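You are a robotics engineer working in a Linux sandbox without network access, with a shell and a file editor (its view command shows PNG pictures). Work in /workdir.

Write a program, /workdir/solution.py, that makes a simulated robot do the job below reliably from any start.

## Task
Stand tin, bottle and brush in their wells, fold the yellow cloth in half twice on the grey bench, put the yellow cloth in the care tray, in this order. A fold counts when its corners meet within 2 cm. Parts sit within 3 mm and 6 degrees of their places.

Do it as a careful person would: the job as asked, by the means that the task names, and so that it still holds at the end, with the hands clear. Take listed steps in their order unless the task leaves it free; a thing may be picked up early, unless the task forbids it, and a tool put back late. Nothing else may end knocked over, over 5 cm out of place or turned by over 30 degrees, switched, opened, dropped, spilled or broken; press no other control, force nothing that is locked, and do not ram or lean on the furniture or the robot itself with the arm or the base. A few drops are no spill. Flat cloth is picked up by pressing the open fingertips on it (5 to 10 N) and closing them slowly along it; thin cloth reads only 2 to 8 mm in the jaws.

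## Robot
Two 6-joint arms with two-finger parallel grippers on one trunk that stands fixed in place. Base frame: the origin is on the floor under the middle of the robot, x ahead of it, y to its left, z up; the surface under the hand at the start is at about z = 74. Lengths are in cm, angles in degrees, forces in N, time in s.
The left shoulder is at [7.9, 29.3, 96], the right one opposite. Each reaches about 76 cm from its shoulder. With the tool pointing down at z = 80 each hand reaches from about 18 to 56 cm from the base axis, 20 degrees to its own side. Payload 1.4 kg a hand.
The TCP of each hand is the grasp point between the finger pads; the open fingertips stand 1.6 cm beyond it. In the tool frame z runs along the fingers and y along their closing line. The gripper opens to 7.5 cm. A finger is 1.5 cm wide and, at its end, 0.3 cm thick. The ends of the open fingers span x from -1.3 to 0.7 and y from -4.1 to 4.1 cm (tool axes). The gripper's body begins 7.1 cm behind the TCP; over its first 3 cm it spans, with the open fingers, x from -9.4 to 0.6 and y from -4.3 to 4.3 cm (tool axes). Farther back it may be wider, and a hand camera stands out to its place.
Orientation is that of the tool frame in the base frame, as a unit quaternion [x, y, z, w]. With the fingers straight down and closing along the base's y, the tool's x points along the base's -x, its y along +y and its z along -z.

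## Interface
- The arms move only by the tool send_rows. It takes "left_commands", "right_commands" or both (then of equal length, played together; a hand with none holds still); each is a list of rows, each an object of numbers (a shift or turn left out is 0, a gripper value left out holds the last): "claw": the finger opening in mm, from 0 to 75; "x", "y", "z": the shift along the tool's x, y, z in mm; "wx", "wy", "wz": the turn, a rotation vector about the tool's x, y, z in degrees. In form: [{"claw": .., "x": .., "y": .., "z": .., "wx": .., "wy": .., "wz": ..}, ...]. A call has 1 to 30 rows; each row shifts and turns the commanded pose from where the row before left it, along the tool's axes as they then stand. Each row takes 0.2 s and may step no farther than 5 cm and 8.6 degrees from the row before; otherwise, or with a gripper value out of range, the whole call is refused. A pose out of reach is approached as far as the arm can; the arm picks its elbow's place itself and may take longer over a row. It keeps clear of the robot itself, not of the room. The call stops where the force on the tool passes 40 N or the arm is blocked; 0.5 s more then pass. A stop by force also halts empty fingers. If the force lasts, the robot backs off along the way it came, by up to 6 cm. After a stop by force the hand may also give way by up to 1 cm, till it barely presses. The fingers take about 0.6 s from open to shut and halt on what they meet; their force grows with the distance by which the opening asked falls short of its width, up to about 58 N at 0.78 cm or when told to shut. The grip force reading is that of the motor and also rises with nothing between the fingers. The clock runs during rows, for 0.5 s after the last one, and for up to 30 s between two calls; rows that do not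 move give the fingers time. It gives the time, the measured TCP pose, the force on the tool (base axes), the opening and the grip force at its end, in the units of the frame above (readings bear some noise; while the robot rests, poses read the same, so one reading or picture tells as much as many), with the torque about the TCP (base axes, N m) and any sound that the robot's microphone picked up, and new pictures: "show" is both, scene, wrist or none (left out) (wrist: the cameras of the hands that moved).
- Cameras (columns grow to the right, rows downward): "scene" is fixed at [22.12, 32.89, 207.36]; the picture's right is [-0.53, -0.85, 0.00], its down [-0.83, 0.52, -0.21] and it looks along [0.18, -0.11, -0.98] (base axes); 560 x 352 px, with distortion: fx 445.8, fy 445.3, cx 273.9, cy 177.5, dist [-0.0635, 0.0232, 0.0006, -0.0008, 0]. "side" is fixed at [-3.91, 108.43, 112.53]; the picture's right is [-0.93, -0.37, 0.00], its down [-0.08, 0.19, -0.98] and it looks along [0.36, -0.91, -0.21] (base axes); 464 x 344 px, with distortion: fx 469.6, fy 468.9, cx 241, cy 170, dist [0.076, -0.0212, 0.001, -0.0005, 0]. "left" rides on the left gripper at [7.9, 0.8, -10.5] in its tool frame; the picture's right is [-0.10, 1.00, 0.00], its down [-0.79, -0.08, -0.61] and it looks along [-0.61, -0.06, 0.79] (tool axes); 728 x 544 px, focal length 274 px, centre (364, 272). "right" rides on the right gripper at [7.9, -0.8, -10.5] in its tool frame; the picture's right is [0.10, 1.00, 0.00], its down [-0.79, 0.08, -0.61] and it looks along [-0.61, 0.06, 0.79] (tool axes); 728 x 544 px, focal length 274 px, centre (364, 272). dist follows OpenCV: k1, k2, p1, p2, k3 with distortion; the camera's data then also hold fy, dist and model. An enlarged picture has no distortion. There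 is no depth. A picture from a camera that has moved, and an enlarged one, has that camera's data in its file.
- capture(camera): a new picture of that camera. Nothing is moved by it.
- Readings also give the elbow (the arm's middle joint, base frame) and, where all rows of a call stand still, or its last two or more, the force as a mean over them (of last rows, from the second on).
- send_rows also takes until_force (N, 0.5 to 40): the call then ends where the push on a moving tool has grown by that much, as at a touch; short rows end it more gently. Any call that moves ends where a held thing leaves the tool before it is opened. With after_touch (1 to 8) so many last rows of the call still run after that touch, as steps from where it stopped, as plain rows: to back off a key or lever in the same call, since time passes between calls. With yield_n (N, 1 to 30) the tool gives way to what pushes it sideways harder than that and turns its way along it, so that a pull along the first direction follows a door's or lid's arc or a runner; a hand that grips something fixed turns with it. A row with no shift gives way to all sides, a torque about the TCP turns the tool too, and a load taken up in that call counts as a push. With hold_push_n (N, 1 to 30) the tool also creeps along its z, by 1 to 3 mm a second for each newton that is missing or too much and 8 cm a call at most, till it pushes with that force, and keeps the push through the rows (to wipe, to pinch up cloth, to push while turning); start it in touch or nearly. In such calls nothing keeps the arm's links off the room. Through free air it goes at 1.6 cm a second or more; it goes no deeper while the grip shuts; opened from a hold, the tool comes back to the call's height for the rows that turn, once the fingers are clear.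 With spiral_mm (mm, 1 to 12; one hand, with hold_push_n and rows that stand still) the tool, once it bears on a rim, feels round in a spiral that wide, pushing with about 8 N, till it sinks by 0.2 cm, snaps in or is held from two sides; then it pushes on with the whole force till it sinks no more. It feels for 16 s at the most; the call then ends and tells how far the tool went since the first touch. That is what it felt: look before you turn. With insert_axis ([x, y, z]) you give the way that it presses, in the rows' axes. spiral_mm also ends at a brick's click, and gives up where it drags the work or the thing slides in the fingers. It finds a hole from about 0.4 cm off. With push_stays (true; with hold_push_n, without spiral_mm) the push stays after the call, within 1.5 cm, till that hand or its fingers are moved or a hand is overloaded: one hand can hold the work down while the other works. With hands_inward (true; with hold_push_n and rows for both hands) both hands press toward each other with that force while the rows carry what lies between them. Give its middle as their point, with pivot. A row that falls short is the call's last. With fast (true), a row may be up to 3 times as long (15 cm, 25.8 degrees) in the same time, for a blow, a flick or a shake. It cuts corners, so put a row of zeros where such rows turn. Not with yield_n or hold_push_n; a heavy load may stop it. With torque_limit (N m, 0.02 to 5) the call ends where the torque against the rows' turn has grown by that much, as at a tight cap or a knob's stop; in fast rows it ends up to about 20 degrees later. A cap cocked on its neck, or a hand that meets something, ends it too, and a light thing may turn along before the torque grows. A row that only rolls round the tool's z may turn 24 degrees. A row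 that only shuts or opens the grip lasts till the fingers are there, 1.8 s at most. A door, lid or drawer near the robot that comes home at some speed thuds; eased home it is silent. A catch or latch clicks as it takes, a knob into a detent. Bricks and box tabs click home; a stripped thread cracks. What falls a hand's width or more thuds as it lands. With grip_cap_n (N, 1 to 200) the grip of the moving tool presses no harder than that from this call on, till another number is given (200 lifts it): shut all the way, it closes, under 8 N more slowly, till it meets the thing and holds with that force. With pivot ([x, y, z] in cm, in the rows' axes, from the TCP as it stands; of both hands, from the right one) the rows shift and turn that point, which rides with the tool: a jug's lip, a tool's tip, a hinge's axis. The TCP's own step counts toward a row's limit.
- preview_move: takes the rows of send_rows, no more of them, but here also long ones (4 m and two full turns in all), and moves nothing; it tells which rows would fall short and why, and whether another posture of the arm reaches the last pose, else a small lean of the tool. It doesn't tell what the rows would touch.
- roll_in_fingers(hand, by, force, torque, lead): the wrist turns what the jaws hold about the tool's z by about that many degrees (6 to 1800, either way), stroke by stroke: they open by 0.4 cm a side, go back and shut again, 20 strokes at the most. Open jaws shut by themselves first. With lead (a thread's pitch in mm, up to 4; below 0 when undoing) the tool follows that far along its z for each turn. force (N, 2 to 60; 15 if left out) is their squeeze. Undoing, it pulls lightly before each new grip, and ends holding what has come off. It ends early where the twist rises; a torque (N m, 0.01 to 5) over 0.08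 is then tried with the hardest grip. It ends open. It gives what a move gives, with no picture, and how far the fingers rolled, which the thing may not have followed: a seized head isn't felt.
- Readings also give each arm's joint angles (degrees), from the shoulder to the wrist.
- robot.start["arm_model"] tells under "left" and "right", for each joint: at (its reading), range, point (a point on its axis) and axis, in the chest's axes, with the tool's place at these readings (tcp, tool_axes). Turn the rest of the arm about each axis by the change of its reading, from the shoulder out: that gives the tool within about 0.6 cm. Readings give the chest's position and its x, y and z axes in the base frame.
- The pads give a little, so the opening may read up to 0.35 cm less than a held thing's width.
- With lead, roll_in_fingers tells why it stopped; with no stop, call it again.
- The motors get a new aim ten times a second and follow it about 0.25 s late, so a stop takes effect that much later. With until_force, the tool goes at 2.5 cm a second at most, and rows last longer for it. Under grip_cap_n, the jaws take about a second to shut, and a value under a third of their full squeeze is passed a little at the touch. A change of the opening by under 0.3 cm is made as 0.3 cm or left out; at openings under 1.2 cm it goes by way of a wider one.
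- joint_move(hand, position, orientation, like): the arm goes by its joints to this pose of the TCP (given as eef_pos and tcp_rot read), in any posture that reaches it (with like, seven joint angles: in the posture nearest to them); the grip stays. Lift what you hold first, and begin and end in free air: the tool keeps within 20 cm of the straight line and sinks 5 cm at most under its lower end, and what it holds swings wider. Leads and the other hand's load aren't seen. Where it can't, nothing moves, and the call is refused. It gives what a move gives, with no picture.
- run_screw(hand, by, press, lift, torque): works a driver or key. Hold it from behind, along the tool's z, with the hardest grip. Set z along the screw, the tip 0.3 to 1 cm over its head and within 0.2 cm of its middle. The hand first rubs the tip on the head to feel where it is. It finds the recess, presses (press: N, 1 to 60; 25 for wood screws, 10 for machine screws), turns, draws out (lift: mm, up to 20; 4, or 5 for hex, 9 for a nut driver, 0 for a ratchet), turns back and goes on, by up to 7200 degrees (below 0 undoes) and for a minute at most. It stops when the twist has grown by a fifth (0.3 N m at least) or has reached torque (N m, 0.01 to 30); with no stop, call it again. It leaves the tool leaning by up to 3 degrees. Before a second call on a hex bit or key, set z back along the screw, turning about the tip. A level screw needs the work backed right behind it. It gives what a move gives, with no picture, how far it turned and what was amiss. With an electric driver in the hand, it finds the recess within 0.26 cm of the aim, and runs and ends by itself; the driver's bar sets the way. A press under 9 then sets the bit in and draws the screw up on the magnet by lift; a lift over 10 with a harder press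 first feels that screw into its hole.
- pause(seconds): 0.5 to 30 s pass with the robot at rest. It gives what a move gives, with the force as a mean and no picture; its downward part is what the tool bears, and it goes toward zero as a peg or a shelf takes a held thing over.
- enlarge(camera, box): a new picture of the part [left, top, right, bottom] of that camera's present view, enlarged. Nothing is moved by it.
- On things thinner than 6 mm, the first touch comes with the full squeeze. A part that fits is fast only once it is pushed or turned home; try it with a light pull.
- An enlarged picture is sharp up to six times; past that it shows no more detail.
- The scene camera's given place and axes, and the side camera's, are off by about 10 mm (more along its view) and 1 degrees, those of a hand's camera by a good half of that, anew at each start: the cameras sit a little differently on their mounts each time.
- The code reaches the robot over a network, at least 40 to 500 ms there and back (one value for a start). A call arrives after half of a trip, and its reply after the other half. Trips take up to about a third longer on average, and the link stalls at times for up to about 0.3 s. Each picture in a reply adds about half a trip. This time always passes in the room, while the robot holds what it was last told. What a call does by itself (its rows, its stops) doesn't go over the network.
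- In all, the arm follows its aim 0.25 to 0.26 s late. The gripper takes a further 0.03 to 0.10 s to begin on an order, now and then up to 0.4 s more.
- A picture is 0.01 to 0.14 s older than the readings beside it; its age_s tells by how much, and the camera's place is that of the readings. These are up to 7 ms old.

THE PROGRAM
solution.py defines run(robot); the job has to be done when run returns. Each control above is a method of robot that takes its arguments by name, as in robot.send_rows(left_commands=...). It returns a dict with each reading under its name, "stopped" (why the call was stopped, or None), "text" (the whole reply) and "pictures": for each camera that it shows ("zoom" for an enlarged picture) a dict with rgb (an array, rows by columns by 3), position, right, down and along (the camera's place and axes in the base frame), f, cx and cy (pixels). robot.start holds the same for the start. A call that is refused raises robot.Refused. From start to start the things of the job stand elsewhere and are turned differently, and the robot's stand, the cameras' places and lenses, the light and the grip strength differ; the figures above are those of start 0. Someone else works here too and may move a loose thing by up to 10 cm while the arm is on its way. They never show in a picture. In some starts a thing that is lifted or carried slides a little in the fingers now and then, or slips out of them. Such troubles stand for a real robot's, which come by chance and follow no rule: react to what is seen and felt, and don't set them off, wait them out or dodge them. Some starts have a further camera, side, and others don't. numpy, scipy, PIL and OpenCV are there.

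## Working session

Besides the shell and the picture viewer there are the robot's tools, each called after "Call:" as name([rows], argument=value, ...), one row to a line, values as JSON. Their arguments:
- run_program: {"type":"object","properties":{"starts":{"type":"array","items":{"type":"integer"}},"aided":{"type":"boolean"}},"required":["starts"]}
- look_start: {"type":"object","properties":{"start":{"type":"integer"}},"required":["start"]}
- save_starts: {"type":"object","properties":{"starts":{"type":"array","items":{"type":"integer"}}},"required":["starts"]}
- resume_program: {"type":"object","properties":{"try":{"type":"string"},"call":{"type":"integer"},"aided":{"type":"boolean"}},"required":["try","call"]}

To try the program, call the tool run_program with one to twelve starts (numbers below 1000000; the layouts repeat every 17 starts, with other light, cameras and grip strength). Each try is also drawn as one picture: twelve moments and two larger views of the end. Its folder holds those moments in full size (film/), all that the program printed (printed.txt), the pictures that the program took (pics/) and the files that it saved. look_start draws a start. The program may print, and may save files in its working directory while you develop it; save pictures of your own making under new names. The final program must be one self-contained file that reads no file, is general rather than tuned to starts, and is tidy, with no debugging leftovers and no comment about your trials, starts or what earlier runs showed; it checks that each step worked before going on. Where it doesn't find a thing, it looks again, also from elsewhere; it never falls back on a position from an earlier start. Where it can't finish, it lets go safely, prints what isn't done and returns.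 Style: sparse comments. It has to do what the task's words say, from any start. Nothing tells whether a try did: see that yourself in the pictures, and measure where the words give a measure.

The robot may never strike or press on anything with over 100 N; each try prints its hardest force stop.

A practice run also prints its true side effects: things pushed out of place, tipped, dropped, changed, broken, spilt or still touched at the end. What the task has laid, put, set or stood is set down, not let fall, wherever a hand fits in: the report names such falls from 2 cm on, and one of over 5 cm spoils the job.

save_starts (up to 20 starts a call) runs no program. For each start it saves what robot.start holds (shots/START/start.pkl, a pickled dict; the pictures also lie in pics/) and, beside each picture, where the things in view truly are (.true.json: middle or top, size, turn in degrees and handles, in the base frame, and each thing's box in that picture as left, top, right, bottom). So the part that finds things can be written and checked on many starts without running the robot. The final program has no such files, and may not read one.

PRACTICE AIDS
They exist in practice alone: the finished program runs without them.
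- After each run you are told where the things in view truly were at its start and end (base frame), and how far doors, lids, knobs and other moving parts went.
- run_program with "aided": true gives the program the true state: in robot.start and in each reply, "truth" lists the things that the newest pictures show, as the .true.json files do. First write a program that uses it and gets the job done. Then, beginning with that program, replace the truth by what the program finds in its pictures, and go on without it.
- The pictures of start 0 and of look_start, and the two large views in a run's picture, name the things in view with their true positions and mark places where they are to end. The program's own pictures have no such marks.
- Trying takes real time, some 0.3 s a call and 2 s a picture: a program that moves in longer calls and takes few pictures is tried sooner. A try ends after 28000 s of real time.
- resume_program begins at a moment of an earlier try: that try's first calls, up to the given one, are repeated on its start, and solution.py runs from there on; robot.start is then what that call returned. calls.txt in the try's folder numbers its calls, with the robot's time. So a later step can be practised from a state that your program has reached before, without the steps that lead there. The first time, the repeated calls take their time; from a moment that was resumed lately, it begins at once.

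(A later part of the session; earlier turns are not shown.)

```bash
cd /workdir && ls src dev runs | head -100 && wc -l src/*.py && cat src/a_geometry.py src/d_arm.py src/e_rig.py
```

```text
dev:
IM.pkl
X.pkl
base.py
build.sh
cal.pkl
cal2.pkl
cl0.py
cl1.py
cl2.py
cl3.py
cl4.py
cl5.py
cl6.py
dbg.py
fit0.py
last.py
ld.py
lib0.py
mont.py
obs0.pkl
p1.py
p2.py
pick.py
pnp0.py
psum.sh
sum.sh
t1.py
t10.py
t11.py
t12.py
t13.py
t14.py
t15.py
t16.py
t17.py
t18.py
t19.py
t2.py
t20.py
t21.py
t22.py
t23.py
t24.py
t3.py
t4.py
t5.py
t6.py
t7.py
t8.py
t9.py
x1.py
x10.py
x11.py
x12.py
x13.py
x2.py
x3.py
x4.py
x5.py
x6.py
x7.py
x8.py
x9.py

runs:
002_start0
003_start0
004_start0
005_start0
006_start0
007_start0
007_start11
007_start13
007_start2
007_start6
007_start9
008_start0
008_start4
008_start9
009_start0
009_start9
010_start0
010_start12
010_start2
010_start4
011_start0
011_start1
011_start10
011_start11
011_start2
011_start3
011_start4
011_start5
011_start6
011_start7
011_start8
011_start9
012_start0
012_start1
  101 src/a_geometry.py
  161 src/b_pictures.py
   73 src/c_tray.py
  204 src/d_arm.py
  191 src/e_rig.py
  111 src/f_parts.py
  236 src/g_handling.py
   76 src/h_cloth.py
 1153 total
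"""Stands tin, bottle and brush in their wells, folds the cloth twice and lays it in the tray.

Lengths are in cm and angles in degrees. Poses are 4x4 matrices in a frame in which the bench is
level at BENCH. The cameras and the arms are calibrated against the tray while the program runs.
"""
import cv2
import numpy as np
from scipy.ndimage import map_coordinates
from scipy.optimize import least_squares
from scipy.spatial.transform import Rotation

BENCH = 74.0
UP = np.array([0.0, 0.0, 1.0])


class Unfinished(Exception):
    """A step could not be done."""


# ---------------------------------------------------------------- geometry

def turn(vector):
    return cv2.Rodrigues(np.radians(np.asarray(vector, float)))[0]


def turn_vector(matrix):
    return Rotation.from_matrix(matrix).as_rotvec(degrees=True)


def frame(rotation=np.eye(3), place=(0, 0, 0)):
    pose = np.eye(4)
    pose[:3, :3], pose[:3, 3] = rotation, place
    return pose


def inverse(pose):
    return frame(pose[:3, :3].T, -pose[:3, :3].T @ pose[:3, 3])


def apply(pose, points):
    return np.asarray(points, float) @ pose[:3, :3].T + pose[:3, 3]


def about(pivot, change):
    """A turn by change[:3] about the pivot, then a shift by change[3:]."""
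    rotation = turn(change[:3])
    return frame(rotation, pivot - rotation @ pivot + change[3:])


def change_of(pivot, pose):
    return np.r_[turn_vector(pose[:3, :3]), apply(pose, pivot) - pivot]


def shifted(pose, shift):
    return frame(place=shift) @ pose


def between(first, second, share):
    rotation = first[:3, :3] @ turn(share * turn_vector(first[:3, :3].T @ second[:3, :3]))
    return frame(rotation, first[:3, 3] + share * (second[:3, 3] - first[:3, 3]))


def flat(x, y, yaw=0.0, z=BENCH):
    return frame(turn([0, 0, yaw]), [x, y, z])


def on_bench(point, height=0.0):
    return np.r_[point[:2], BENCH + height]


def pointing(yaw, lean=0.0):
    """The tool's rotation with the fingers down, leaning forward about their closing line."""
    return turn([0, 0, yaw]) @ turn([0, -lean, 0]) @ np.diag([-1.0, 1.0, -1.0])


def bearing(vector):
    return float(np.degrees(np.arctan2(vector[1], vector[0])))


def heading(angle):
    return np.array([np.cos(np.radians(angle)), np.sin(np.radians(angle))])


def wrap(angle, period=360.0):
    return (angle + period / 2) % period - period / 2


def norm(vector):
    return float(np.linalg.norm(vector))


def unit(vectors):
    vectors = np.asarray(vectors, float)
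    return vectors / np.maximum(np.linalg.norm(vectors, axis=-1, keepdims=True), 1e-9)


def nearest_rotation(matrix):
    left, _, right = np.linalg.svd(matrix)
    return left @ right


# ---------------------------------------------------------------- the arms

FINGERTIP = np.array([0.1, 0.0, 1.6])
FINGER_BACK = np.array([[0.65, 0.31, 1.3], [0.64, 0.74, -1.1], [0.65, 2.355, -5.0]])
FINGER_FRONT = np.array([[-0.74, 0, 1.3], [-1.98, 0, -0.2], [-3.12, 0, -2.2], [-4.03, 0, -3.6]])
FINGER_END = np.array([[0.64, 0.1, 1.6], [0.64, 0.2, 1.6]])
MOUNT_DOUBT = np.array([0.5, 0.5, 0.5, 0.35, 0.35, 0.9])


def tip_pose(point, rotation):
    """The tool pose that puts the middle of the fingertips at this point."""
    return frame(rotation, np.asarray(point) - rotation @ FINGERTIP)


def tip_of(pose):
    return apply(pose, FINGERTIP)


def finger_edges(opening):
    model = []
    for side in (-1, 1):
        mirror = np.array([1, side, 1])
        for line, outward, count in ((FINGER_BACK, (0, 1, 0), 9), (FINGER_FRONT, (0, -1, 0), 4), (FINGER_END, UP, 4)):
            line = (line + [0, opening / 2, 0]) * mirror
            for start, end in zip(line, line[1:]):
                points = np.linspace(start, end, count + 2)[1:-1]
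                model.append(edges(points, unit(end - start), outward * mirror, (0.15, 0.15, 0.15)))
    return np.concatenate(model)


def hand_blocks(opening):
    """Convex pieces that cover the gripper, in the tool's frame."""
    blocks = [np.array([[x, y, z] for x in (-9.5, 0.9) for y in (-6.3, 6.3) for z in (-5.4, -14)])]
    tip = [[0.85, -0.15, 1.8], [0.85, 0.5, 1.8], [-0.8, -0.15, 1.8], [-0.8, 0.5, 1.8]]
    waist = [[0.85, -0.15, -1.1], [0.85, 0.95, -1.1], [-2.8, -0.15, -1.1], [-2.8, 0.95, -1.1]]
    root = [[0.85, -0.15, -6.0], [0.85, 3.0, -6.0], [-6.2, -0.15, -6.0], [-6.2, 3.0, -6.0]]
    for piece in (tip + waist, waist + root):
        blocks += [(np.array(piece) + [0, opening / 2, 0]) * [1, side, 1] for side in (-1, 1)]
    return blocks


class Arm:
    """One arm's geometry, and how its true pose differs from the pose that it reads."""

    # Joint offsets, the base's turn and shift, and the camera's turn and shift on its mount.
    USUAL = np.r_[np.zeros(6), 0.1, -0.7, 0.1, 0, 0, -0.2, np.zeros(6)]
    DOUBT = np.r_[0.5, 0.6, 0.6, 4.0, 2.0, 3.0, 0.25, 0.6, 1.5, 3.0, 3.0, 0.6]
    PLAY = np.array([0.15, 0.15, 0.15, 0.2, 0.2, 0.2])
    SAG = np.array([0, 0, 0, 0.07, 0.1, 0])
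    # How far each joint stays behind its aim by friction.
    LAG = np.array([0.15, 1.1, 0.65, 0.55, 0.65, 0.5])

    def __init__(self, name, start):
        self.name, self.side = name, 1.0 if name == "left" else -1.0
        self.foot = np.array(start["arm_model"][name]["point"][0]) + start["chest position"]
        self.shoulder_height = start["arm_model"][name]["point"][1][2] + start["chest position"][2]
        self.update(start)
        self.restart(self.read)
        self.mount = inverse(self.read) @ stated_pose(start["pictures"][name])
        self.errors = self.USUAL.copy()
        self.mount_guess, self.mount_weight = np.zeros(6), np.diag(1 / MOUNT_DOUBT)
        self.sightings = []

    def update(self, reply):
        self.read = frame(Rotation.from_quat(reply[self.name + "_tcp_rot"]).as_matrix(), reply[self.name + "_eef_pos"])
        self.opening = reply[self.name + "_grip_width"]
        self.force = np.array(reply[self.name + "_ft_force"])
        self.torque = np.array(reply[self.name + "_ft_torque"])

    def restart(self, read, sure=True):
        """Takes the robot's aim to be this pose. The goal is where the reading is meant to be."""
        self.aim, self.goal, self.lead, self.sure = read, read, np.zeros(6), sure

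    def joints(self, pose):
        """The six joints' angles, axes and places for a tool pose as read."""
        wrist, along = apply(pose, [-4.43, 0, -16.6]), pose[:3, 2]
        swing = bearing(wrist - self.foot)
        ahead, across = np.r_[heading(swing), 0], np.r_[heading(swing + 90), 0]
        nose = unit(np.cross(along, across))
        knuckle = wrist + 7.4 * np.cross(nose, across)
        shoulder = np.r_[self.foot[:2] + 2.0 * ahead[:2], self.shoulder_height]
        out, up = (knuckle - shoulder) @ ahead, knuckle[2] - shoulder[2]
        bend = np.arccos(np.clip((out ** 2 + up ** 2 - 26.4 ** 2 - 25.22 ** 2) / (2 * 26.4 * 25.22), -1, 1))
        lift = np.arctan2(out, up) - np.arctan2(25.22 * np.sin(bend), 26.4 + 25.22 * np.cos(bend))
        elbow = shoulder + 26.4 * (np.sin(lift) * ahead + np.cos(lift) * UP)
        pitch = np.arctan2(-nose[2], nose @ ahead) + np.pi - lift - bend
        roll = np.arctan2(-pose[:3, 0] @ np.cross(nose, along), -pose[:3, 0] @ nose)
        angles = np.degrees([np.radians(swing), lift, bend, pitch, np.arcsin(along @ across), roll])
        angles += [0, 0, 13.76, -13.76, 0, 0]
        return angles, [UP, across, across, across, nose, -along], [self.foot, shoulder, elbow, knuckle, wrist, wrist]

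    def angles(self, pose):
        return self.joints(pose)[0]

    def turned(self, pose, angles, sag=np.zeros(6)):
        """The pose after the joints have turned by these angles, and given way to the hand's weight."""
        _, axes, places = self.joints(pose)
        weight, total = apply(pose, [-4.2, 0, -12.5]), np.eye(4)
        for axis, place, angle, give in zip(axes, places, angles, sag):
            lever = weight - place
            total = total @ about(place, np.r_[axis * (angle + give * (lever[0] * axis[1] - lever[1] * axis[0])), 0, 0, 0])
        return total @ pose

    def as_true(self, read, errors):
        return about(self.foot, errors[6:12]) @ self.turned(read, errors[:6], self.SAG)

    @property
    def pose(self):
        return self.as_true(self.read, self.errors)

    @property
    def camera_on_tool(self):
        return self.mount @ about(np.zeros(3), self.errors[12:])

    def as_read(self, pose):
        read = pose
        for _ in range(3):
            read = read @ inverse(self.as_true(read, self.errors)) @ pose
        return frame(nearest_rotation(read[:3, :3]), read[:3, 3])

    def reaches(self, pose, margin=1.0):
        swing, lift, bend, pitch, yaw, roll = self.angles(self.as_read(pose))
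        return (22 + 14 * margin < bend < 174 - 6 * margin and abs(pitch) < 87 - 5 * margin
                and abs(roll) < 116 - 8 * margin and abs(yaw) < 60 and lift > -40 and abs(swing) < 100)

    def aim_for(self, pose):
        """The aim that brings the tool on to this true pose, each joint being led against its friction."""
        read = self.as_read(pose)
        self.lead = np.clip(self.lead + 4 * (self.angles(read) - self.angles(self.goal)), -self.LAG, self.LAG)
        self.goal = read
        return self.turned(read, self.lead)

    def corrected_aim(self):
        """The aim that takes out what each joint still misses of the goal."""
        miss = self.angles(self.goal) - self.angles(self.read)
        way = np.sign(miss)
        lead = way * np.clip(way * (self.lead + miss), 0.6 * self.LAG, self.LAG + 1.0)
        self.lead = np.where(np.abs(miss) > 0.1, lead, self.lead)
        return self.turned(self.goal, self.lead)

    def miss(self):
        """How far the tool is from its goal, in cm and in degrees."""
        change = change_of(self.read[:3, 3], self.goal @ inverse(self.read))
        return norm(change[3:]), norm(change[:3])

    def row_to(self, aim):
        step = inverse(self.aim) @ aim
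        share = min(1.0, 4.9 / max(norm(step[:3, 3]), 1e-9), 8.5 / max(norm(turn_vector(step[:3, :3])), 1e-9))
        step = between(np.eye(4), step, share)
        self.aim = self.aim @ step
        values = np.r_[10 * step[:3, 3], turn_vector(step[:3, :3])]
        return dict(zip(("x", "y", "z", "wx", "wy", "wz"), values.round(4).tolist()))

    def arc_to(self, pose):
        """The path to a pose along which all joints turn evenly."""
        angles = self.angles(self.as_read(pose)) - self.angles(self.goal)
        return [self.as_true(self.turned(self.goal, share * angles), self.errors) for share in (0.2, 0.4, 0.6, 0.8)] + [pose]

    def toward(self, place):
        return bearing(np.asarray(place)[:2] - self.foot[:2])

    def fit_fingers(self, view, opening):
        """Finds the camera's place on its mount from the outline of the fingers."""
        view.pose = np.eye(4)
        model, pivot = finger_edges(opening), self.mount[:3, 3]
        fits = []
        for x, y, z in np.mgrid[-0.5:0.6:0.5, -0.5:0.6:0.5, -1.4:1.5:1.4].reshape(3, -1).T:
            guess = inverse(self.mount @ frame(place=[x, y, z]))
            fits.append(Fit(view, guess, lambda eye: model, [0.6] * 3 + [1.0] * 3, (14, 9, 6, 4, 3, 3), pivot))
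        best = max(fits, key=lambda fit: fit.hits)
        if best.share < 0.6:
            return False
        self.mount_guess = change_of(np.zeros(3), inverse(self.mount) @ inverse(best.pose))
        self.mount_weight = np.diag(1 / np.array([0.2, 0.3, 0.3, 0.06, 0.06, 0.08]))
        self.calibrate()
        return True

    def add_sighting(self, read, camera, fit, guess, pivot):
        """Notes where a fit of the tray puts the camera at this reading."""
        _, axes, places = self.joints(read)
        to_tray = inverse(guess)
        play = np.array([change_of(pivot, to_tray @ about(place, np.r_[axis * angle, 0, 0, 0]) @ guess)
                         for axis, place, angle in zip(axes, places, self.PLAY)])
        spread = np.linalg.inv(fit.information + 1e-3 * np.eye(6)) + play.T @ play + 0.03 ** 2 * np.eye(6)
        self.sightings.append((read, camera, guess, pivot, np.linalg.cholesky(np.linalg.inv(spread)).T))
        self.calibrate()

    def calibrate(self):
        def misses(errors):
            on_tool = self.mount @ about(np.zeros(3), errors[12:])
            out = [(errors - self.USUAL)[:12] / self.DOUBT, self.mount_weight @ (errors[12:] - self.mount_guess)]
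            for read, camera, tray, pivot, weight in self.sightings[:6] + self.sightings[6:][-6:]:
                expected = self.as_true(read, errors) @ on_tool
                out.append(weight @ change_of(pivot, inverse(tray) @ expected @ inverse(camera) @ tray))
            return np.concatenate(out)

        self.errors = least_squares(misses, self.errors, loss="soft_l1", f_scale=2.5, max_nfev=4).x


def stated_pose(picture):
    axes = np.array([picture["right"], picture["down"], picture["along"]], float).T
    return frame(nearest_rotation(axes), picture["position"])


# ---------------------------------------------------------------- moving and looking

class Rig:
    """The robot, moved along paths of true poses."""

    def __init__(self, robot):
        self.robot = robot
        self.arms = self.left, self.right = Arm("left", robot.start), Arm("right", robot.start)
        self.tray = self.overhead = None

    def note(self, reply):
        for arm in self.arms:
            arm.update(reply)

    def play(self, aims, openings=None, **options):
        """Sends the arms through their aims and openings, row by row. Returns why it stopped, or None."""
        for first in range(0, len(next(iter(aims.values()))), 30):
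            commands = {}
            for arm, poses in aims.items():
                rows = [arm.row_to(pose) for pose in poses[first:first + 30]]
                for row, opening in zip(rows, (openings or {}).get(arm, [])[first:]):
                    row["claw"] = round(10 * float(opening), 2)
                commands[arm.name + "_commands"] = rows
            reply = self.robot.send_rows(**commands, **options)
            self.note(reply)
            if reply["stopped"]:
                for arm in aims:
                    arm.restart(arm.read)
                return reply["stopped"]
        return None

    def move(self, paths, step=3.0, rest=3, opening=None, **options):
        """Moves the arms in step along straight lines through their lists of poses."""
        aims = {arm: [] for arm in paths}
        last = {arm: arm.as_true(arm.goal, arm.errors) for arm in paths}
        for poses in zip(*paths.values()):
            changes = [inverse(last[arm]) @ pose for arm, pose in zip(paths, poses)]
            count = max(max(norm(c[:3, 3]) / step, norm(turn_vector(c[:3, :3])) / 6.5) for c in changes)
            for arm, pose in zip(paths, poses):
                shares = np.linspace(0, 1, int(count) + 2)[1:]
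                aims[arm] += [arm.aim_for(between(last[arm], pose, share)) for share in shares]
                last[arm] = pose
        aims = {arm: poses + poses[-1:] * rest for arm, poses in aims.items()}
        return self.play(aims, None if opening is None else {arm: [opening] for arm in paths}, **options)

    def settle(self, arms, near=0.15, level=0.35, tries=4):
        """Brings the tools to their goals, to so many cm and degrees."""
        for _ in range(tries):
            off = [arm for arm in arms if (np.array(arm.miss()) > (near, level)).any()]
            if not off or self.play({arm: [arm.corrected_aim()] * 3 for arm in off}):
                break

    def grip(self, arms, openings, **options):
        """Sets the fingers to these openings, one after the other."""
        return self.play({arm: [arm.aim] * len(openings) for arm in arms}, {arm: openings for arm in arms}, **options)

    def jump(self, arm, pose):
        """Goes through free air by the joints, which also makes the robot's aim known."""
        read = arm.as_read(pose)
        swing, lift, bend, pitch, yaw, roll = arm.angles(read)
        like = [-arm.side * swing, lift, 0.0, bend, pitch, 90 + arm.side * yaw, arm.side * roll]
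        try:
            self.note(self.robot.joint_move(hand=arm.name, position=read[:3, 3].tolist(), like=[float(a) for a in like],
                                            orientation=Rotation.from_matrix(read[:3, :3]).as_quat().tolist()))
        except self.robot.Refused:
            self.move({arm: arm.arc_to(pose)}, step=4.0)
            return
        arm.restart(read)
        self.play({arm: [read] * 2})

    def look(self, arm):
        view = View(self.robot.capture(camera=arm.name)["pictures"][arm.name], arm.pose @ arm.camera_on_tool)
        for block in hand_blocks(arm.opening):
            view.hide(block, arm.pose)
        return view

    def overview(self, middle, half):
        """An enlarged view, from the scene camera, of the bench around a place."""
        picture, pose = self.overhead
        whole = View(picture, pose)
        around = whole.pixels(middle + half * np.c_[heading(np.arange(0, 360, 30)).T, np.zeros(12)])
        box = np.r_[np.clip(around.min(0), 0, whole.size - 20), np.clip(around.max(0), 20, whole.size)]
        return View(self.robot.enlarge(camera="scene", box=[int(v) for v in box])["pictures"]["zoom"], pose)

    def sight_tray(self, arm, view):
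        """Calibrates the arm on the tray in this view, and corrects the view's pose."""
        eye = apply(inverse(self.tray), view.pose[:3, 3])
        doubt = np.array([4.0, 4.0, 4.0, 2.5, 2.5, 1.2]) / (1 + len(arm.sightings[:5]))
        guess = self.tray if len(arm.sightings) > 4 else align_tray(view, self.tray, eye, doubt)
        fit = Fit(view, guess, tray_edges, [2, 2, 2, 1, 1, 1], (12, 8, 5, 3, 3), eye)
        if fit.hits < 120 or fit.share < 0.45:
            return False
        view.pose = self.tray @ inverse(fit.pose) @ view.pose
        arm.add_sighting(arm.read, view.pose, fit, self.tray, eye)
        return True


def within_reach(arm, place, yaw, lean, roll=0.0):
    """The pose nearest to this one that the arm reaches, by leaning more or else staying short."""
    inward = unit(np.r_[arm.foot[:2] - place[:2], 0])
    for short in np.arange(0, 40, 2.0):
        for extra in np.arange(0, max(36 - lean, 1), 5.0):
            pose = frame(pointing(yaw, lean + extra) @ turn([roll, 0, 0]), place + short * inward)
            if arm.reaches(pose):
                return pose
    raise Unfinished("no pose within the %s arm's reach" % arm.name)


def carried(arm, rotation, point):
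    """The pose with the fingertips at this point that leans least from this rotation to be in reach."""
    axis = np.r_[heading(arm.toward(point) + 90), 0]
    for margin in (1.0, 0.2):
        for lean in sorted(np.arange(-20, 51, 2.5), key=lambda lean: abs(lean - 0.1)):
            pose = tip_pose(point, turn(-lean * axis) @ rotation)
            if arm.reaches(pose, margin):
                return pose
    raise Unfinished("a place is out of the %s arm's reach" % arm.name)


def park(rig, arm):
    swing = 70 if arm is rig.left else -35
    pose = frame(pointing(swing, 10), np.r_[arm.foot[:2] + 23 * heading(swing), BENCH + 22])
    if norm(arm.pose[:3, 3] - pose[:3, 3]) > 4:
        rig.jump(arm, pose)


def locate_tray(rig):
    for attempt in range(3):
        picture = rig.robot.capture(camera="scene")["pictures"]["scene"]
        matrix = np.array([[picture["f"], 0, picture["cx"]], [0, picture.get("fy", picture["f"]), picture["cy"]], [0, 0, 1]])
        square = np.array([matrix[0], [0, picture["f"], picture["cy"]], matrix[2]])
        straight = cv2.undistort(np.asarray(picture["rgb"]), matrix, np.array(picture.get("dist", np.zeros(5))), None, square)
        view = View(dict(picture, rgb=straight), stated_pose(picture))
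        fit = Fit(view, search_tray(view), tray_edges, [1, 1, 3, 1, 1, 1], (5, 4, 3, 2, 2))
        if fit.share > 0.3:
            rig.tray = flat(*fit.pose[:2, 3], bearing(fit.pose[:3, 0]))
            rig.overhead = picture, rig.tray @ inverse(fit.pose) @ view.pose
            return
        for arm in rig.arms:
            park(rig, arm)
    raise Unfinished("the tray was not found")


def find_tray_again(rig):
    for arm in rig.arms:
        park(rig, arm)
    view = rig.overview(rig.tray[:3, 3], 35)
    fit = Fit(view, search_tray(view), tray_edges, [0.3, 0.3, 3, 1, 1, 0.2], (9, 6, 4, 3, 3))
    if fit.share < 0.3:
        raise Unfinished("the tray was not found")
    rig.tray = flat(*fit.pose[:2, 3], bearing(fit.pose[:3, 0]))


def tray_in(rig, view):
    """The tray's pose as a hand's camera sees it from close by, or None."""
    eye = apply(inverse(rig.tray), view.pose[:3, 3])
    fit = Fit(view, rig.tray, tray_edges, [0.7, 0.7, 1, 0.5, 0.5, 0.3], (12, 8, 5, 3, 3), eye)
    if fit.share < 0.6:
        guess = align_tray(view, rig.tray, np.zeros(3), np.array([0.2, 0.2, 3, 1, 1, 0.1]))
        fit = Fit(view, guess, tray_edges, [0.7, 0.7, 1, 0.5, 0.5, 0.3], (12, 8, 5, 3, 3), eye)
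    if fit.hits < 40 or fit.share < 0.5:
        return None
    rig.tray = flat(*fit.pose[:2, 3], bearing(fit.pose[:3, 0]))
    return fit.pose


# Poses for calibration: the tool's place from the tray's middle, its yaw, lean and roll.
SURVEY = {
    "right": [(-8, -5, 20, 10, 25, 0), (-5, -12, 15, 65, 15, 8), (4, -6, 15, 5, 25, -8), (-6, 4, 15, -35, 20, 0),
              (-12, -8, 14, 15, 35, 0), (0, -6, 14, -10, 0, 0), (-4, -6, 17, 40, 30, -6), (-8, -2, 15, -15, 20, 8)],
    "left": [(-6, 8, 20, -55, 30, 0), (-12, 10, 14, -30, 35, 8), (2, 12, 14, -100, 25, -8), (-14, -2, 15, 0, 25, 0),
             (-2, 22, 12, -85, 30, 0), (-12, 16, 11, -10, 5, 0), (-6, 10, 16, -70, 30, 6), (-10, 6, 14, -20, 25, -6)],
}


def survey(rig, arm):
    """Calibrates an arm from pictures of the tray and of its own fingers."""
    brightest = None
    for x, y, height, yaw, lean, roll in SURVEY[arm.name]:
        rig.jump(arm, within_reach(arm, rig.tray[:3, 3] + [x, y, height], yaw, lean, roll))
        view = rig.look(arm)
        rig.sight_tray(arm, view)
        brightest = view.rgb if brightest is None else np.maximum(brightest, view.rgb)
        if len(arm.sightings) == 6:
            break
    if len(arm.sightings) < 4:
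        raise Unfinished("the %s arm could not be calibrated" % arm.name)
    view.rgb, view.hidden = brightest, np.zeros_like(view.hidden)
    arm.fit_fingers(view, arm.opening)
```

```bash
cd /workdir && cat src/f_parts.py src/g_handling.py
```

```text
# ---------------------------------------------------------------- seeing the parts

TO_LIGHT, TO_DARK, OFF_WOOD = (0.8, 0.0, 0.0), (-0.8, 0.0, 0.0), (-0.7, 0.0, 0.7)


def ring(radius, z, eye, side, contrast, count=36):
    """A level circle's edges: those that face the eye (side 1), the others (-1) or all (0)."""
    shape = circle(radius, count)
    rows = level_edges(shape, z, contrast)
    return rows[faces(shape, eye) == (side > 0)] if side else rows


def flanks(radius, low, high, eye):
    spread = np.degrees(np.arccos(radius / max(norm(eye[:2]), radius)))
    outward = np.repeat(np.c_[heading(bearing(eye) + np.array([-spread, spread])).T, [0, 0]], 4, axis=0)
    return edges(radius * outward + np.tile(np.linspace(low, high, 4), 2)[:, None] * UP, UP, outward, TO_LIGHT)


def tin_edges(eye):
    return np.concatenate([ring(2.13, 2.4, eye, 0, TO_LIGHT), ring(2.32, 2.4, eye, 0, TO_DARK),
                           ring(2.715, 0.08, eye, 1, TO_LIGHT), ring(2.755, 2.31, eye, -1, TO_LIGHT),
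                           flanks(2.73, 0.4, 2.0, eye)])


def bottle_edges(eye):
    return np.concatenate([ring(1.64, 1.35, eye, 1, TO_LIGHT), ring(1.64, 3.89, eye, 1, TO_DARK),
                           ring(0.92, 5.34, eye, 1, TO_LIGHT, 24), ring(0.92, 6.7, eye, -1, TO_LIGHT, 24),
                           flanks(1.64, 1.5, 3.5, eye), flanks(0.92, 5.7, 6.5, eye)])


def brush_edges(eye):
    core, normals = rectangle((4.06, 1.16), 0.25)
    ahead = ((eye[:2] - core) * normals).sum(1)
    out, up = 0.42 * unit(np.c_[np.full(len(core), eye[2] - 2), -ahead]).T
    wood = level_edges((core + out[:, None] * normals, normals), np.where(ahead > 0, 1.44, 2.28) + up, OFF_WOOD)
    feet, normals = rectangle((4.36, 1.44), 0.4)
    return np.r_[wood, level_edges((feet, normals), 0, TO_LIGHT)[((eye[:2] - feet) * normals).sum(1) > 0.3 * eye[2]]]


def is_dark(rgb):
    return (rgb.max(-1) < 0.6) & ~is_brown(rgb)


def is_wood(rgb):
    red, green, blue = np.moveaxis(rgb, -1, 0)
    return (red > 1.12 * green) & (blue < 0.88 * green) & (blue > 0.48 * green) & (green > 0.4)


class Part:
    """A thing that goes in a well. Its frame lies in the middle of its underside, with x along it."""

    def __init__(self, name, size, grip, well, rim, edges_from, has_colour):
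        self.name, (self.length, self.width, self.height), self.grip = name, size, grip
        self.seat, self.depth = flat(*well, 0, TRAY_FLOOR), rim - TRAY_FLOOR
        self.edges_from, self.has_colour = edges_from, has_colour
        self.round = self.length == self.width
        self.pose = None

    def hull(self):
        outline = (circle(self.width / 2, 16) if self.round else rectangle((self.length / 2, self.width / 2), 0.8))[0]
        return np.concatenate([np.c_[outline, np.full(len(outline), z)] for z in (0, self.height)])

    def merit(self, view, pose):
        points, _, outward, contrast = np.split(self.edges_from(apply(inverse(pose), view.pose[:3, 3])), 4, axis=1)
        inner, outer = (view.pixels(points + side * outward, pose) for side in (-0.3, 0.3))
        step = ((view.colours(outer) - view.colours(inner)) * contrast).sum(1)
        return np.mean(np.clip(step, -0.05, 0.2) * view.shows(inner) * view.shows(outer))

    def fit(self, view, guesses, doubt, share=0.6):
        """The best of the fits from these guesses, or None."""
        scale = np.clip(view.focal / norm(guesses[0][:3, 3] - view.pose[:3, 3]) / 18, 0.5, 1.0)
        reaches, middle = [int(scale * reach + 1) for reach in (8, 5, 3, 2, 2)], self.height / 2 * UP
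        best = max((Fit(view, guess, self.edges_from, doubt, reaches, middle) for guess in guesses), key=lambda fit: fit.hits)
        return best.pose if best.share > share and best.hits > 22 else None

    def search(self, view, middle, radius, tray, on_tray=False):
        """The pose of the part, standing near a place on the bench or on the tray, or None."""
        level = BENCH + on_tray * TRAY_FLOOR
        plan = Plan(view, middle[:2] - radius, middle[:2] + radius, level + self.height, 0.5)
        size = int(1.3 * self.width) | 1
        crowd = cv2.blur((self.has_colour(plan.rgb) & plan.seen).astype(np.float32), (size, size)) > 0.35
        pale = cv2.blur(((plan.rgb.min(-1) > 0.5) & plan.seen).astype(np.float32), (21, 21)) > 0.25
        beyond = beyond_tray(tray, plan.places)
        places = plan.places[crowd & (beyond < -1 if on_tray else pale & (beyond > 1))]
        yaws = [0] if self.round else range(0, 180, 30)
        if len(places) == 0:
            return None
        poses = [flat(*place, yaw, level) for place in places[::1 + len(places) * len(yaws) // 3000] for yaw in yaws]
        merits, guesses = np.array([self.merit(view, pose) for pose in poses]), []
        for index in np.argsort(-merits)[:4]:
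            nearby = [poses[index] @ flat(x, y, yaw, 0) for x, y in np.mgrid[-0.6:0.7:0.3, -0.6:0.7:0.3].reshape(2, -1).T
                      for yaw in ([0] if self.round else (-12, -6, 0, 6, 12))]
            guesses.append(max(nearby, key=lambda pose: self.merit(view, pose)))
        pose = self.fit(view, guesses, [1, 1, 8, 0.6, 0.6, 0.15])
        if pose is None:
            tilts = [about(self.height * UP, np.r_[12 * heading(way), 0, 0, 0, 0.4]) for way in range(0, 360, 90)]
            pose = self.fit(view, [guess @ tilt for guess in guesses[:2] for tilt in tilts], [12, 12, 8, 1, 1, 0.6], 0.7)
        return pose

    def seen_near(self, view, guess, tilt=5.0):
        """The pose of the part where it is within a centimetre of the guess, or None."""
        steps = [(0, 0, 0), (0.5, 0, 0), (-0.5, 0, 0), (0, 0.5, 0), (0, -0.5, 0), (0, 0, 0.5), (0, 0, -0.5)]
        return self.fit(view, [shifted(guess, step) for step in steps], [tilt, tilt, 3, 0.4, 0.4, 0.3], 0.5)


def make_parts():
    return [Part("tin", (5.6, 5.6, 2.4), 1.15, TIN_WELL, 1.33, tin_edges, is_dark),
            Part("bottle", (3.2, 3.2, 6.8), 2.6, BOTTLE_WELL, 1.5, bottle_edges, is_dark),
            Part("brush", (9.0, 3.2, 2.8), 1.3, BRUSH_WELL, 1.3, brush_edges, is_wood)]


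# ---------------------------------------------------------------- standing the parts in their wells

SAFE_HEIGHT, CARRY_HEIGHT, HOVER, SPARE_OPENING = 10.0, 3.6, 0.5, 1.9
LOOKOUTS = [(-20, 0), (-20, 16), (-18, -15), (-6, -8), (-6, 10), (-26, 6), (4, -18)]


def spot(rig, view, part, middle, radius):
    for on_tray in (False, True):
        pose = part.search(view, middle, radius, rig.tray, on_tray)
        if pose is not None:
            return pose
    return None


def find_part(rig, part, parts):
    arm = rig.right
    for x, y in LOOKOUTS:
        place = rig.tray[:3, 3] + [x, y, 20]
        place[0] = max(place[0], 29)
        rig.jump(arm, within_reach(arm, place, arm.toward(place) / 2, 5))
        view = rig.look(arm)
        for other in parts:
            if other.pose is None:
                other.pose = spot(rig, view, other, place, 30)
        if part.pose is not None:
            return
    raise Unfinished("the %s was not found standing" % part.name)


def pose_at_well(rig, part):
    """The yaw and the least lean with which the hand reaches the part's well."""
    well = rig.tray @ part.seat
    yaw = rig.right.toward(well[:3, 3])
    if not part.round:
        yaw += wrap(bearing(well[:3, 0]) - yaw, 180)
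    for lean in range(5, 41, 5):
        poses = [tip_pose(well[:3, 3] + (part.grip + height) * UP, pointing(yaw, lean)) for height in (-0.5, 5)]
        if all(map(rig.right.reaches, poses)):
            return yaw, lean
    raise Unfinished("the %s's well is out of reach" % part.name)


def room_for_hand(rig, pose, part, parts):
    """The least distance from the open fingers and the camera to the tray and the other parts."""
    half = (part.width + SPARE_OPENING) / 2
    hand = apply(pose, [[x, side * (half + 0.4), z] for x, z in ((0.7, 1.6), (-0.8, 1.6), (-2, 0)) for side in (-1, 1)]
                 + [[x, y, -9.5] for x in (7, 10) for y in (-3, 0, 2)])
    room = [np.maximum(np.abs(beyond_tray(rig.tray, hand) + 0.3) - 0.3, hand[:, 2] - BENCH - TRAY_TOP).min()]
    for other in parts:
        if other is not part and other.pose is not None:
            local = apply(inverse(other.pose), hand)
            local[:, 0] = np.maximum(np.abs(local[:, 0]) - (other.length - other.width) / 2, 0)
            room.append(np.maximum(np.hypot(*local[:, :2].T) - other.width / 2, local[:, 2] - other.height).min())
    return min(room)


def grip_pose(rig, part, parts):
    arm, middle = rig.right, apply(part.pose, part.grip * UP)
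    lean, natural = pose_at_well(rig, part)[1], arm.toward(middle)
    yaws = natural + np.arange(-90, 91, 10) if part.round else bearing(part.pose[:3, 0]) + np.array([0, 180])
    options = [(abs(wrap(yaw - natural)) / 100 + extra / 5, tip_pose(middle, pointing(yaw, lean + extra)))
               for yaw in yaws for extra in (0, 5, 10, 20) if lean + extra <= 40]
    options = [(cost - 3 * min(room_for_hand(rig, pose, part, parts), 1.2), pose) for cost, pose in options
               if arm.reaches(pose) and arm.reaches(shifted(pose, 5 * UP), 0.3)]
    if not options:
        raise Unfinished("the %s is out of reach" % part.name)
    return min(options, key=lambda option: option[0])[1]


def raised(arm, pose, height):
    """The pose with the fingertips at this height, leaning outward as far as the arm needs."""
    return carried(arm, pose[:3, :3], on_bench(tip_of(pose), height))


def go_above(rig, arm, pose):
    """Brings an empty hand above a pose, by a way that passes over everything on the bench."""
    if tip_of(arm.pose)[2] < BENCH + SAFE_HEIGHT - 1:
        rig.move({arm: [raised(arm, arm.pose, SAFE_HEIGHT)]}, step=2.0)
    change = change_of(arm.pose[:3, 3], pose @ inverse(arm.pose))
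    if norm(change[:3]) > 40 or norm(change[3:]) > 22 or not arm.sure:
        rig.jump(arm, raised(arm, pose, SAFE_HEIGHT + 5))
    rig.move({arm: [raised(arm, pose, SAFE_HEIGHT)]})


def pick_up(rig, part, parts):
    """Grips the part where it stands. Returns its pose in the tool's frame, or None if it must be tried anew."""
    arm, grip = rig.right, grip_pose(rig, part, parts)
    go_above(rig, arm, grip)
    for height in (part.height - part.grip + 1.3, 0):
        rig.move({arm: [shifted(grip, height * UP)]}, step=1.5, opening=part.width + SPARE_OPENING)
        rig.settle([arm])
        view, before = rig.look(arm), part.pose
        part.pose = part.seen_near(view, before)
        if part.pose is None:
            part.pose = spot(rig, view, part, before[:3, 3], 15)
        if part.pose is None or norm(part.pose[:3, 3] - before[:3, 3]) > 1.5:
            return None
        spin = 0 if part.round else wrap(bearing(part.pose[:3, 0]) - bearing(before[:3, 0]), 180)
        grip = tip_pose(apply(part.pose, part.grip * UP), turn([0, 0, spin]) @ grip[:3, :3])
    if norm(tip_of(arm.pose) - tip_of(grip)) > 0.3:
        rig.move({arm: [grip]})
        rig.settle([arm])
    rig.grip([arm], [0] * 7, grip_cap_n=40)
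    if not holds(arm, part):
        return None
    held, seen = inverse(arm.pose) @ part.pose, part.seen_near(rig.look(arm), part.pose)
    return shifted(held, [0, -held[1, 3], 0]) if seen is None else inverse(arm.pose) @ seen


def holds(arm, part):
    return abs(arm.opening - part.width + 0.1) < 0.5


def in_well(part, pose, tray):
    """The pose that a part would have in its well, turned no more than is needed."""
    well = tray @ part.seat
    yaw = bearing((inverse(well) @ pose)[:3, 0])
    return well @ flat(0, 0, yaw if part.round else 180 * round(yaw / 180), 0)


def is_seated(part, pose, tray):
    outline = part.hull()[:len(part.hull()) // 2]
    off = apply(inverse(in_well(part, pose, tray)) @ pose, outline) - outline
    return off[:, 2].max() < 0.6 * part.depth and off[:, 2].mean() < 0.3 and np.hypot(*off[:, :2].T).max() < 0.5


def look_at_well(rig, part, guess, parts):
    """The poses of the part and of the tray in one picture; None for what isn't seen."""
    view = rig.look(rig.right)
    pose = part.seen_near(view, guess)
    for other in parts:
        if other.pose is not None:
            view.hide(1.05 * other.hull(), guess if other is part else other.pose)
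    return pose, tray_in(rig, view)


def carry(rig, part, held, goals):
    """Lifts the held part and takes it low over these poses. Returns whether it is still held."""
    arm = rig.right
    for index, pose in enumerate([arm.pose @ held] + goals):
        rig.move({arm: [shifted(pose, (BENCH + CARRY_HEIGHT - pose[2, 3]) * UP) @ inverse(held)]}, step=2.0, rest=2)
        if not holds(arm, part):
            return False
        if index == 0 and not arm.sure:
            rig.jump(arm, arm.pose)
        rig.settle([arm], 0.4, 1.5, 2)
    return holds(arm, part)


def way_to_well(rig, part, held):
    """The poses of the part on its way; the brush comes in lengthwise, past the bottle."""
    over = tip_pose((rig.tray @ part.seat)[:3, 3], pointing(*pose_at_well(rig, part)))
    goal = in_well(part, over @ held, rig.tray)
    if part.round or beyond_tray(rig.tray, rig.right.pose[:3, 3]) < 0:
        return [goal]
    return [shifted(goal, -13 * rig.tray[:3, 0]), goal]


def lower_into_well(rig, part, held, parts):
    """Sets the held part down in its well. Returns its pose in the tool's frame, and whether it is seated."""
    arm, tray = rig.right, rig.tray

    def measured():
        nonlocal held, tray
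        pose, tray = look_at_well(rig, part, arm.pose @ held, parts)
        held = held if pose is None else inverse(arm.pose) @ pose
        return tray is not None and holds(arm, part)

    def from_seat(height):
        return shifted(in_well(part, arm.pose @ held, tray), height * UP) @ inverse(held)

    for attempt in range(4):
        rig.move({arm: [from_seat(part.depth + HOVER)]}, step=1.0)
        rig.settle([arm], 0.08)
        if not measured():
            return held, False
        miss = change_of((arm.pose @ held)[:3, 3], from_seat(part.depth + HOVER) @ inverse(arm.pose))
        if norm(miss[3:5]) < 0.1 and norm(miss[:3]) < 2:
            break
    rig.move({arm: [from_seat(-0.3)]}, step=0.4)
    if not measured():
        return held, False
    if not is_seated(part, arm.pose @ held, tray):
        rig.play({arm: [arm.aim] * 5}, hold_push_n=8, spiral_mm=5, insert_axis=(-UP @ arm.aim[:3, :3]).tolist())
        arm.restart(arm.read, sure=False)
        if not measured():
            return held, False
    return held, is_seated(part, arm.pose @ held, tray)


def let_part_go(rig, part):
    arm = rig.right
    rig.grip([arm], [part.width + 1.2] * 3)
    rig.move({arm: [raised(arm, arm.pose, tip_of(arm.pose)[2] - BENCH + part.height - part.grip + 3)]}, step=1.0)


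def put_back(rig, part, held, way):
    """Takes the held part back along its way and sets it down where it stood."""
    if carry(rig, part, held, way[-2::-1] + [part.pose]):
        rig.move({rig.right: [shifted(part.pose, -0.2 * UP) @ inverse(held)]}, step=0.8)


def try_to_seat(rig, part, parts):
    arm, held = rig.right, pick_up(rig, part, parts)
    if held is None:
        rig.grip([arm], [part.width + SPARE_OPENING] * 2)
        return False
    way, seated = way_to_well(rig, part, held), False
    for attempt in range(3):
        if not seated and holds(arm, part) and carry(rig, part, held, way[-1:] if attempt else way):
            held, seated = lower_into_well(rig, part, held, parts)
    if holds(arm, part) and not seated:
        put_back(rig, part, held, way)
        let_part_go(rig, part)
        go_above(rig, arm, arm.pose)
        find_tray_again(rig)
        return False
    place = arm.pose @ held
    let_part_go(rig, part)
    if seated:
        part.pose, tray = look_at_well(rig, part, in_well(part, place, rig.tray), parts)
        return part.pose is not None and tray is not None and is_seated(part, part.pose, tray)
    part.pose = spot(rig, rig.look(arm), part, place[:3, 3], 15)
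    return False


def stand_in_well(rig, part, parts):
    for attempt in range(8):
        if part.pose is None:
            go_above(rig, rig.right, rig.right.pose)
            find_part(rig, part, parts)
        if is_seated(part, part.pose, rig.tray) or try_to_seat(rig, part, parts):
            return
    raise Unfinished("the %s could not be stood in its well" % part.name)
```

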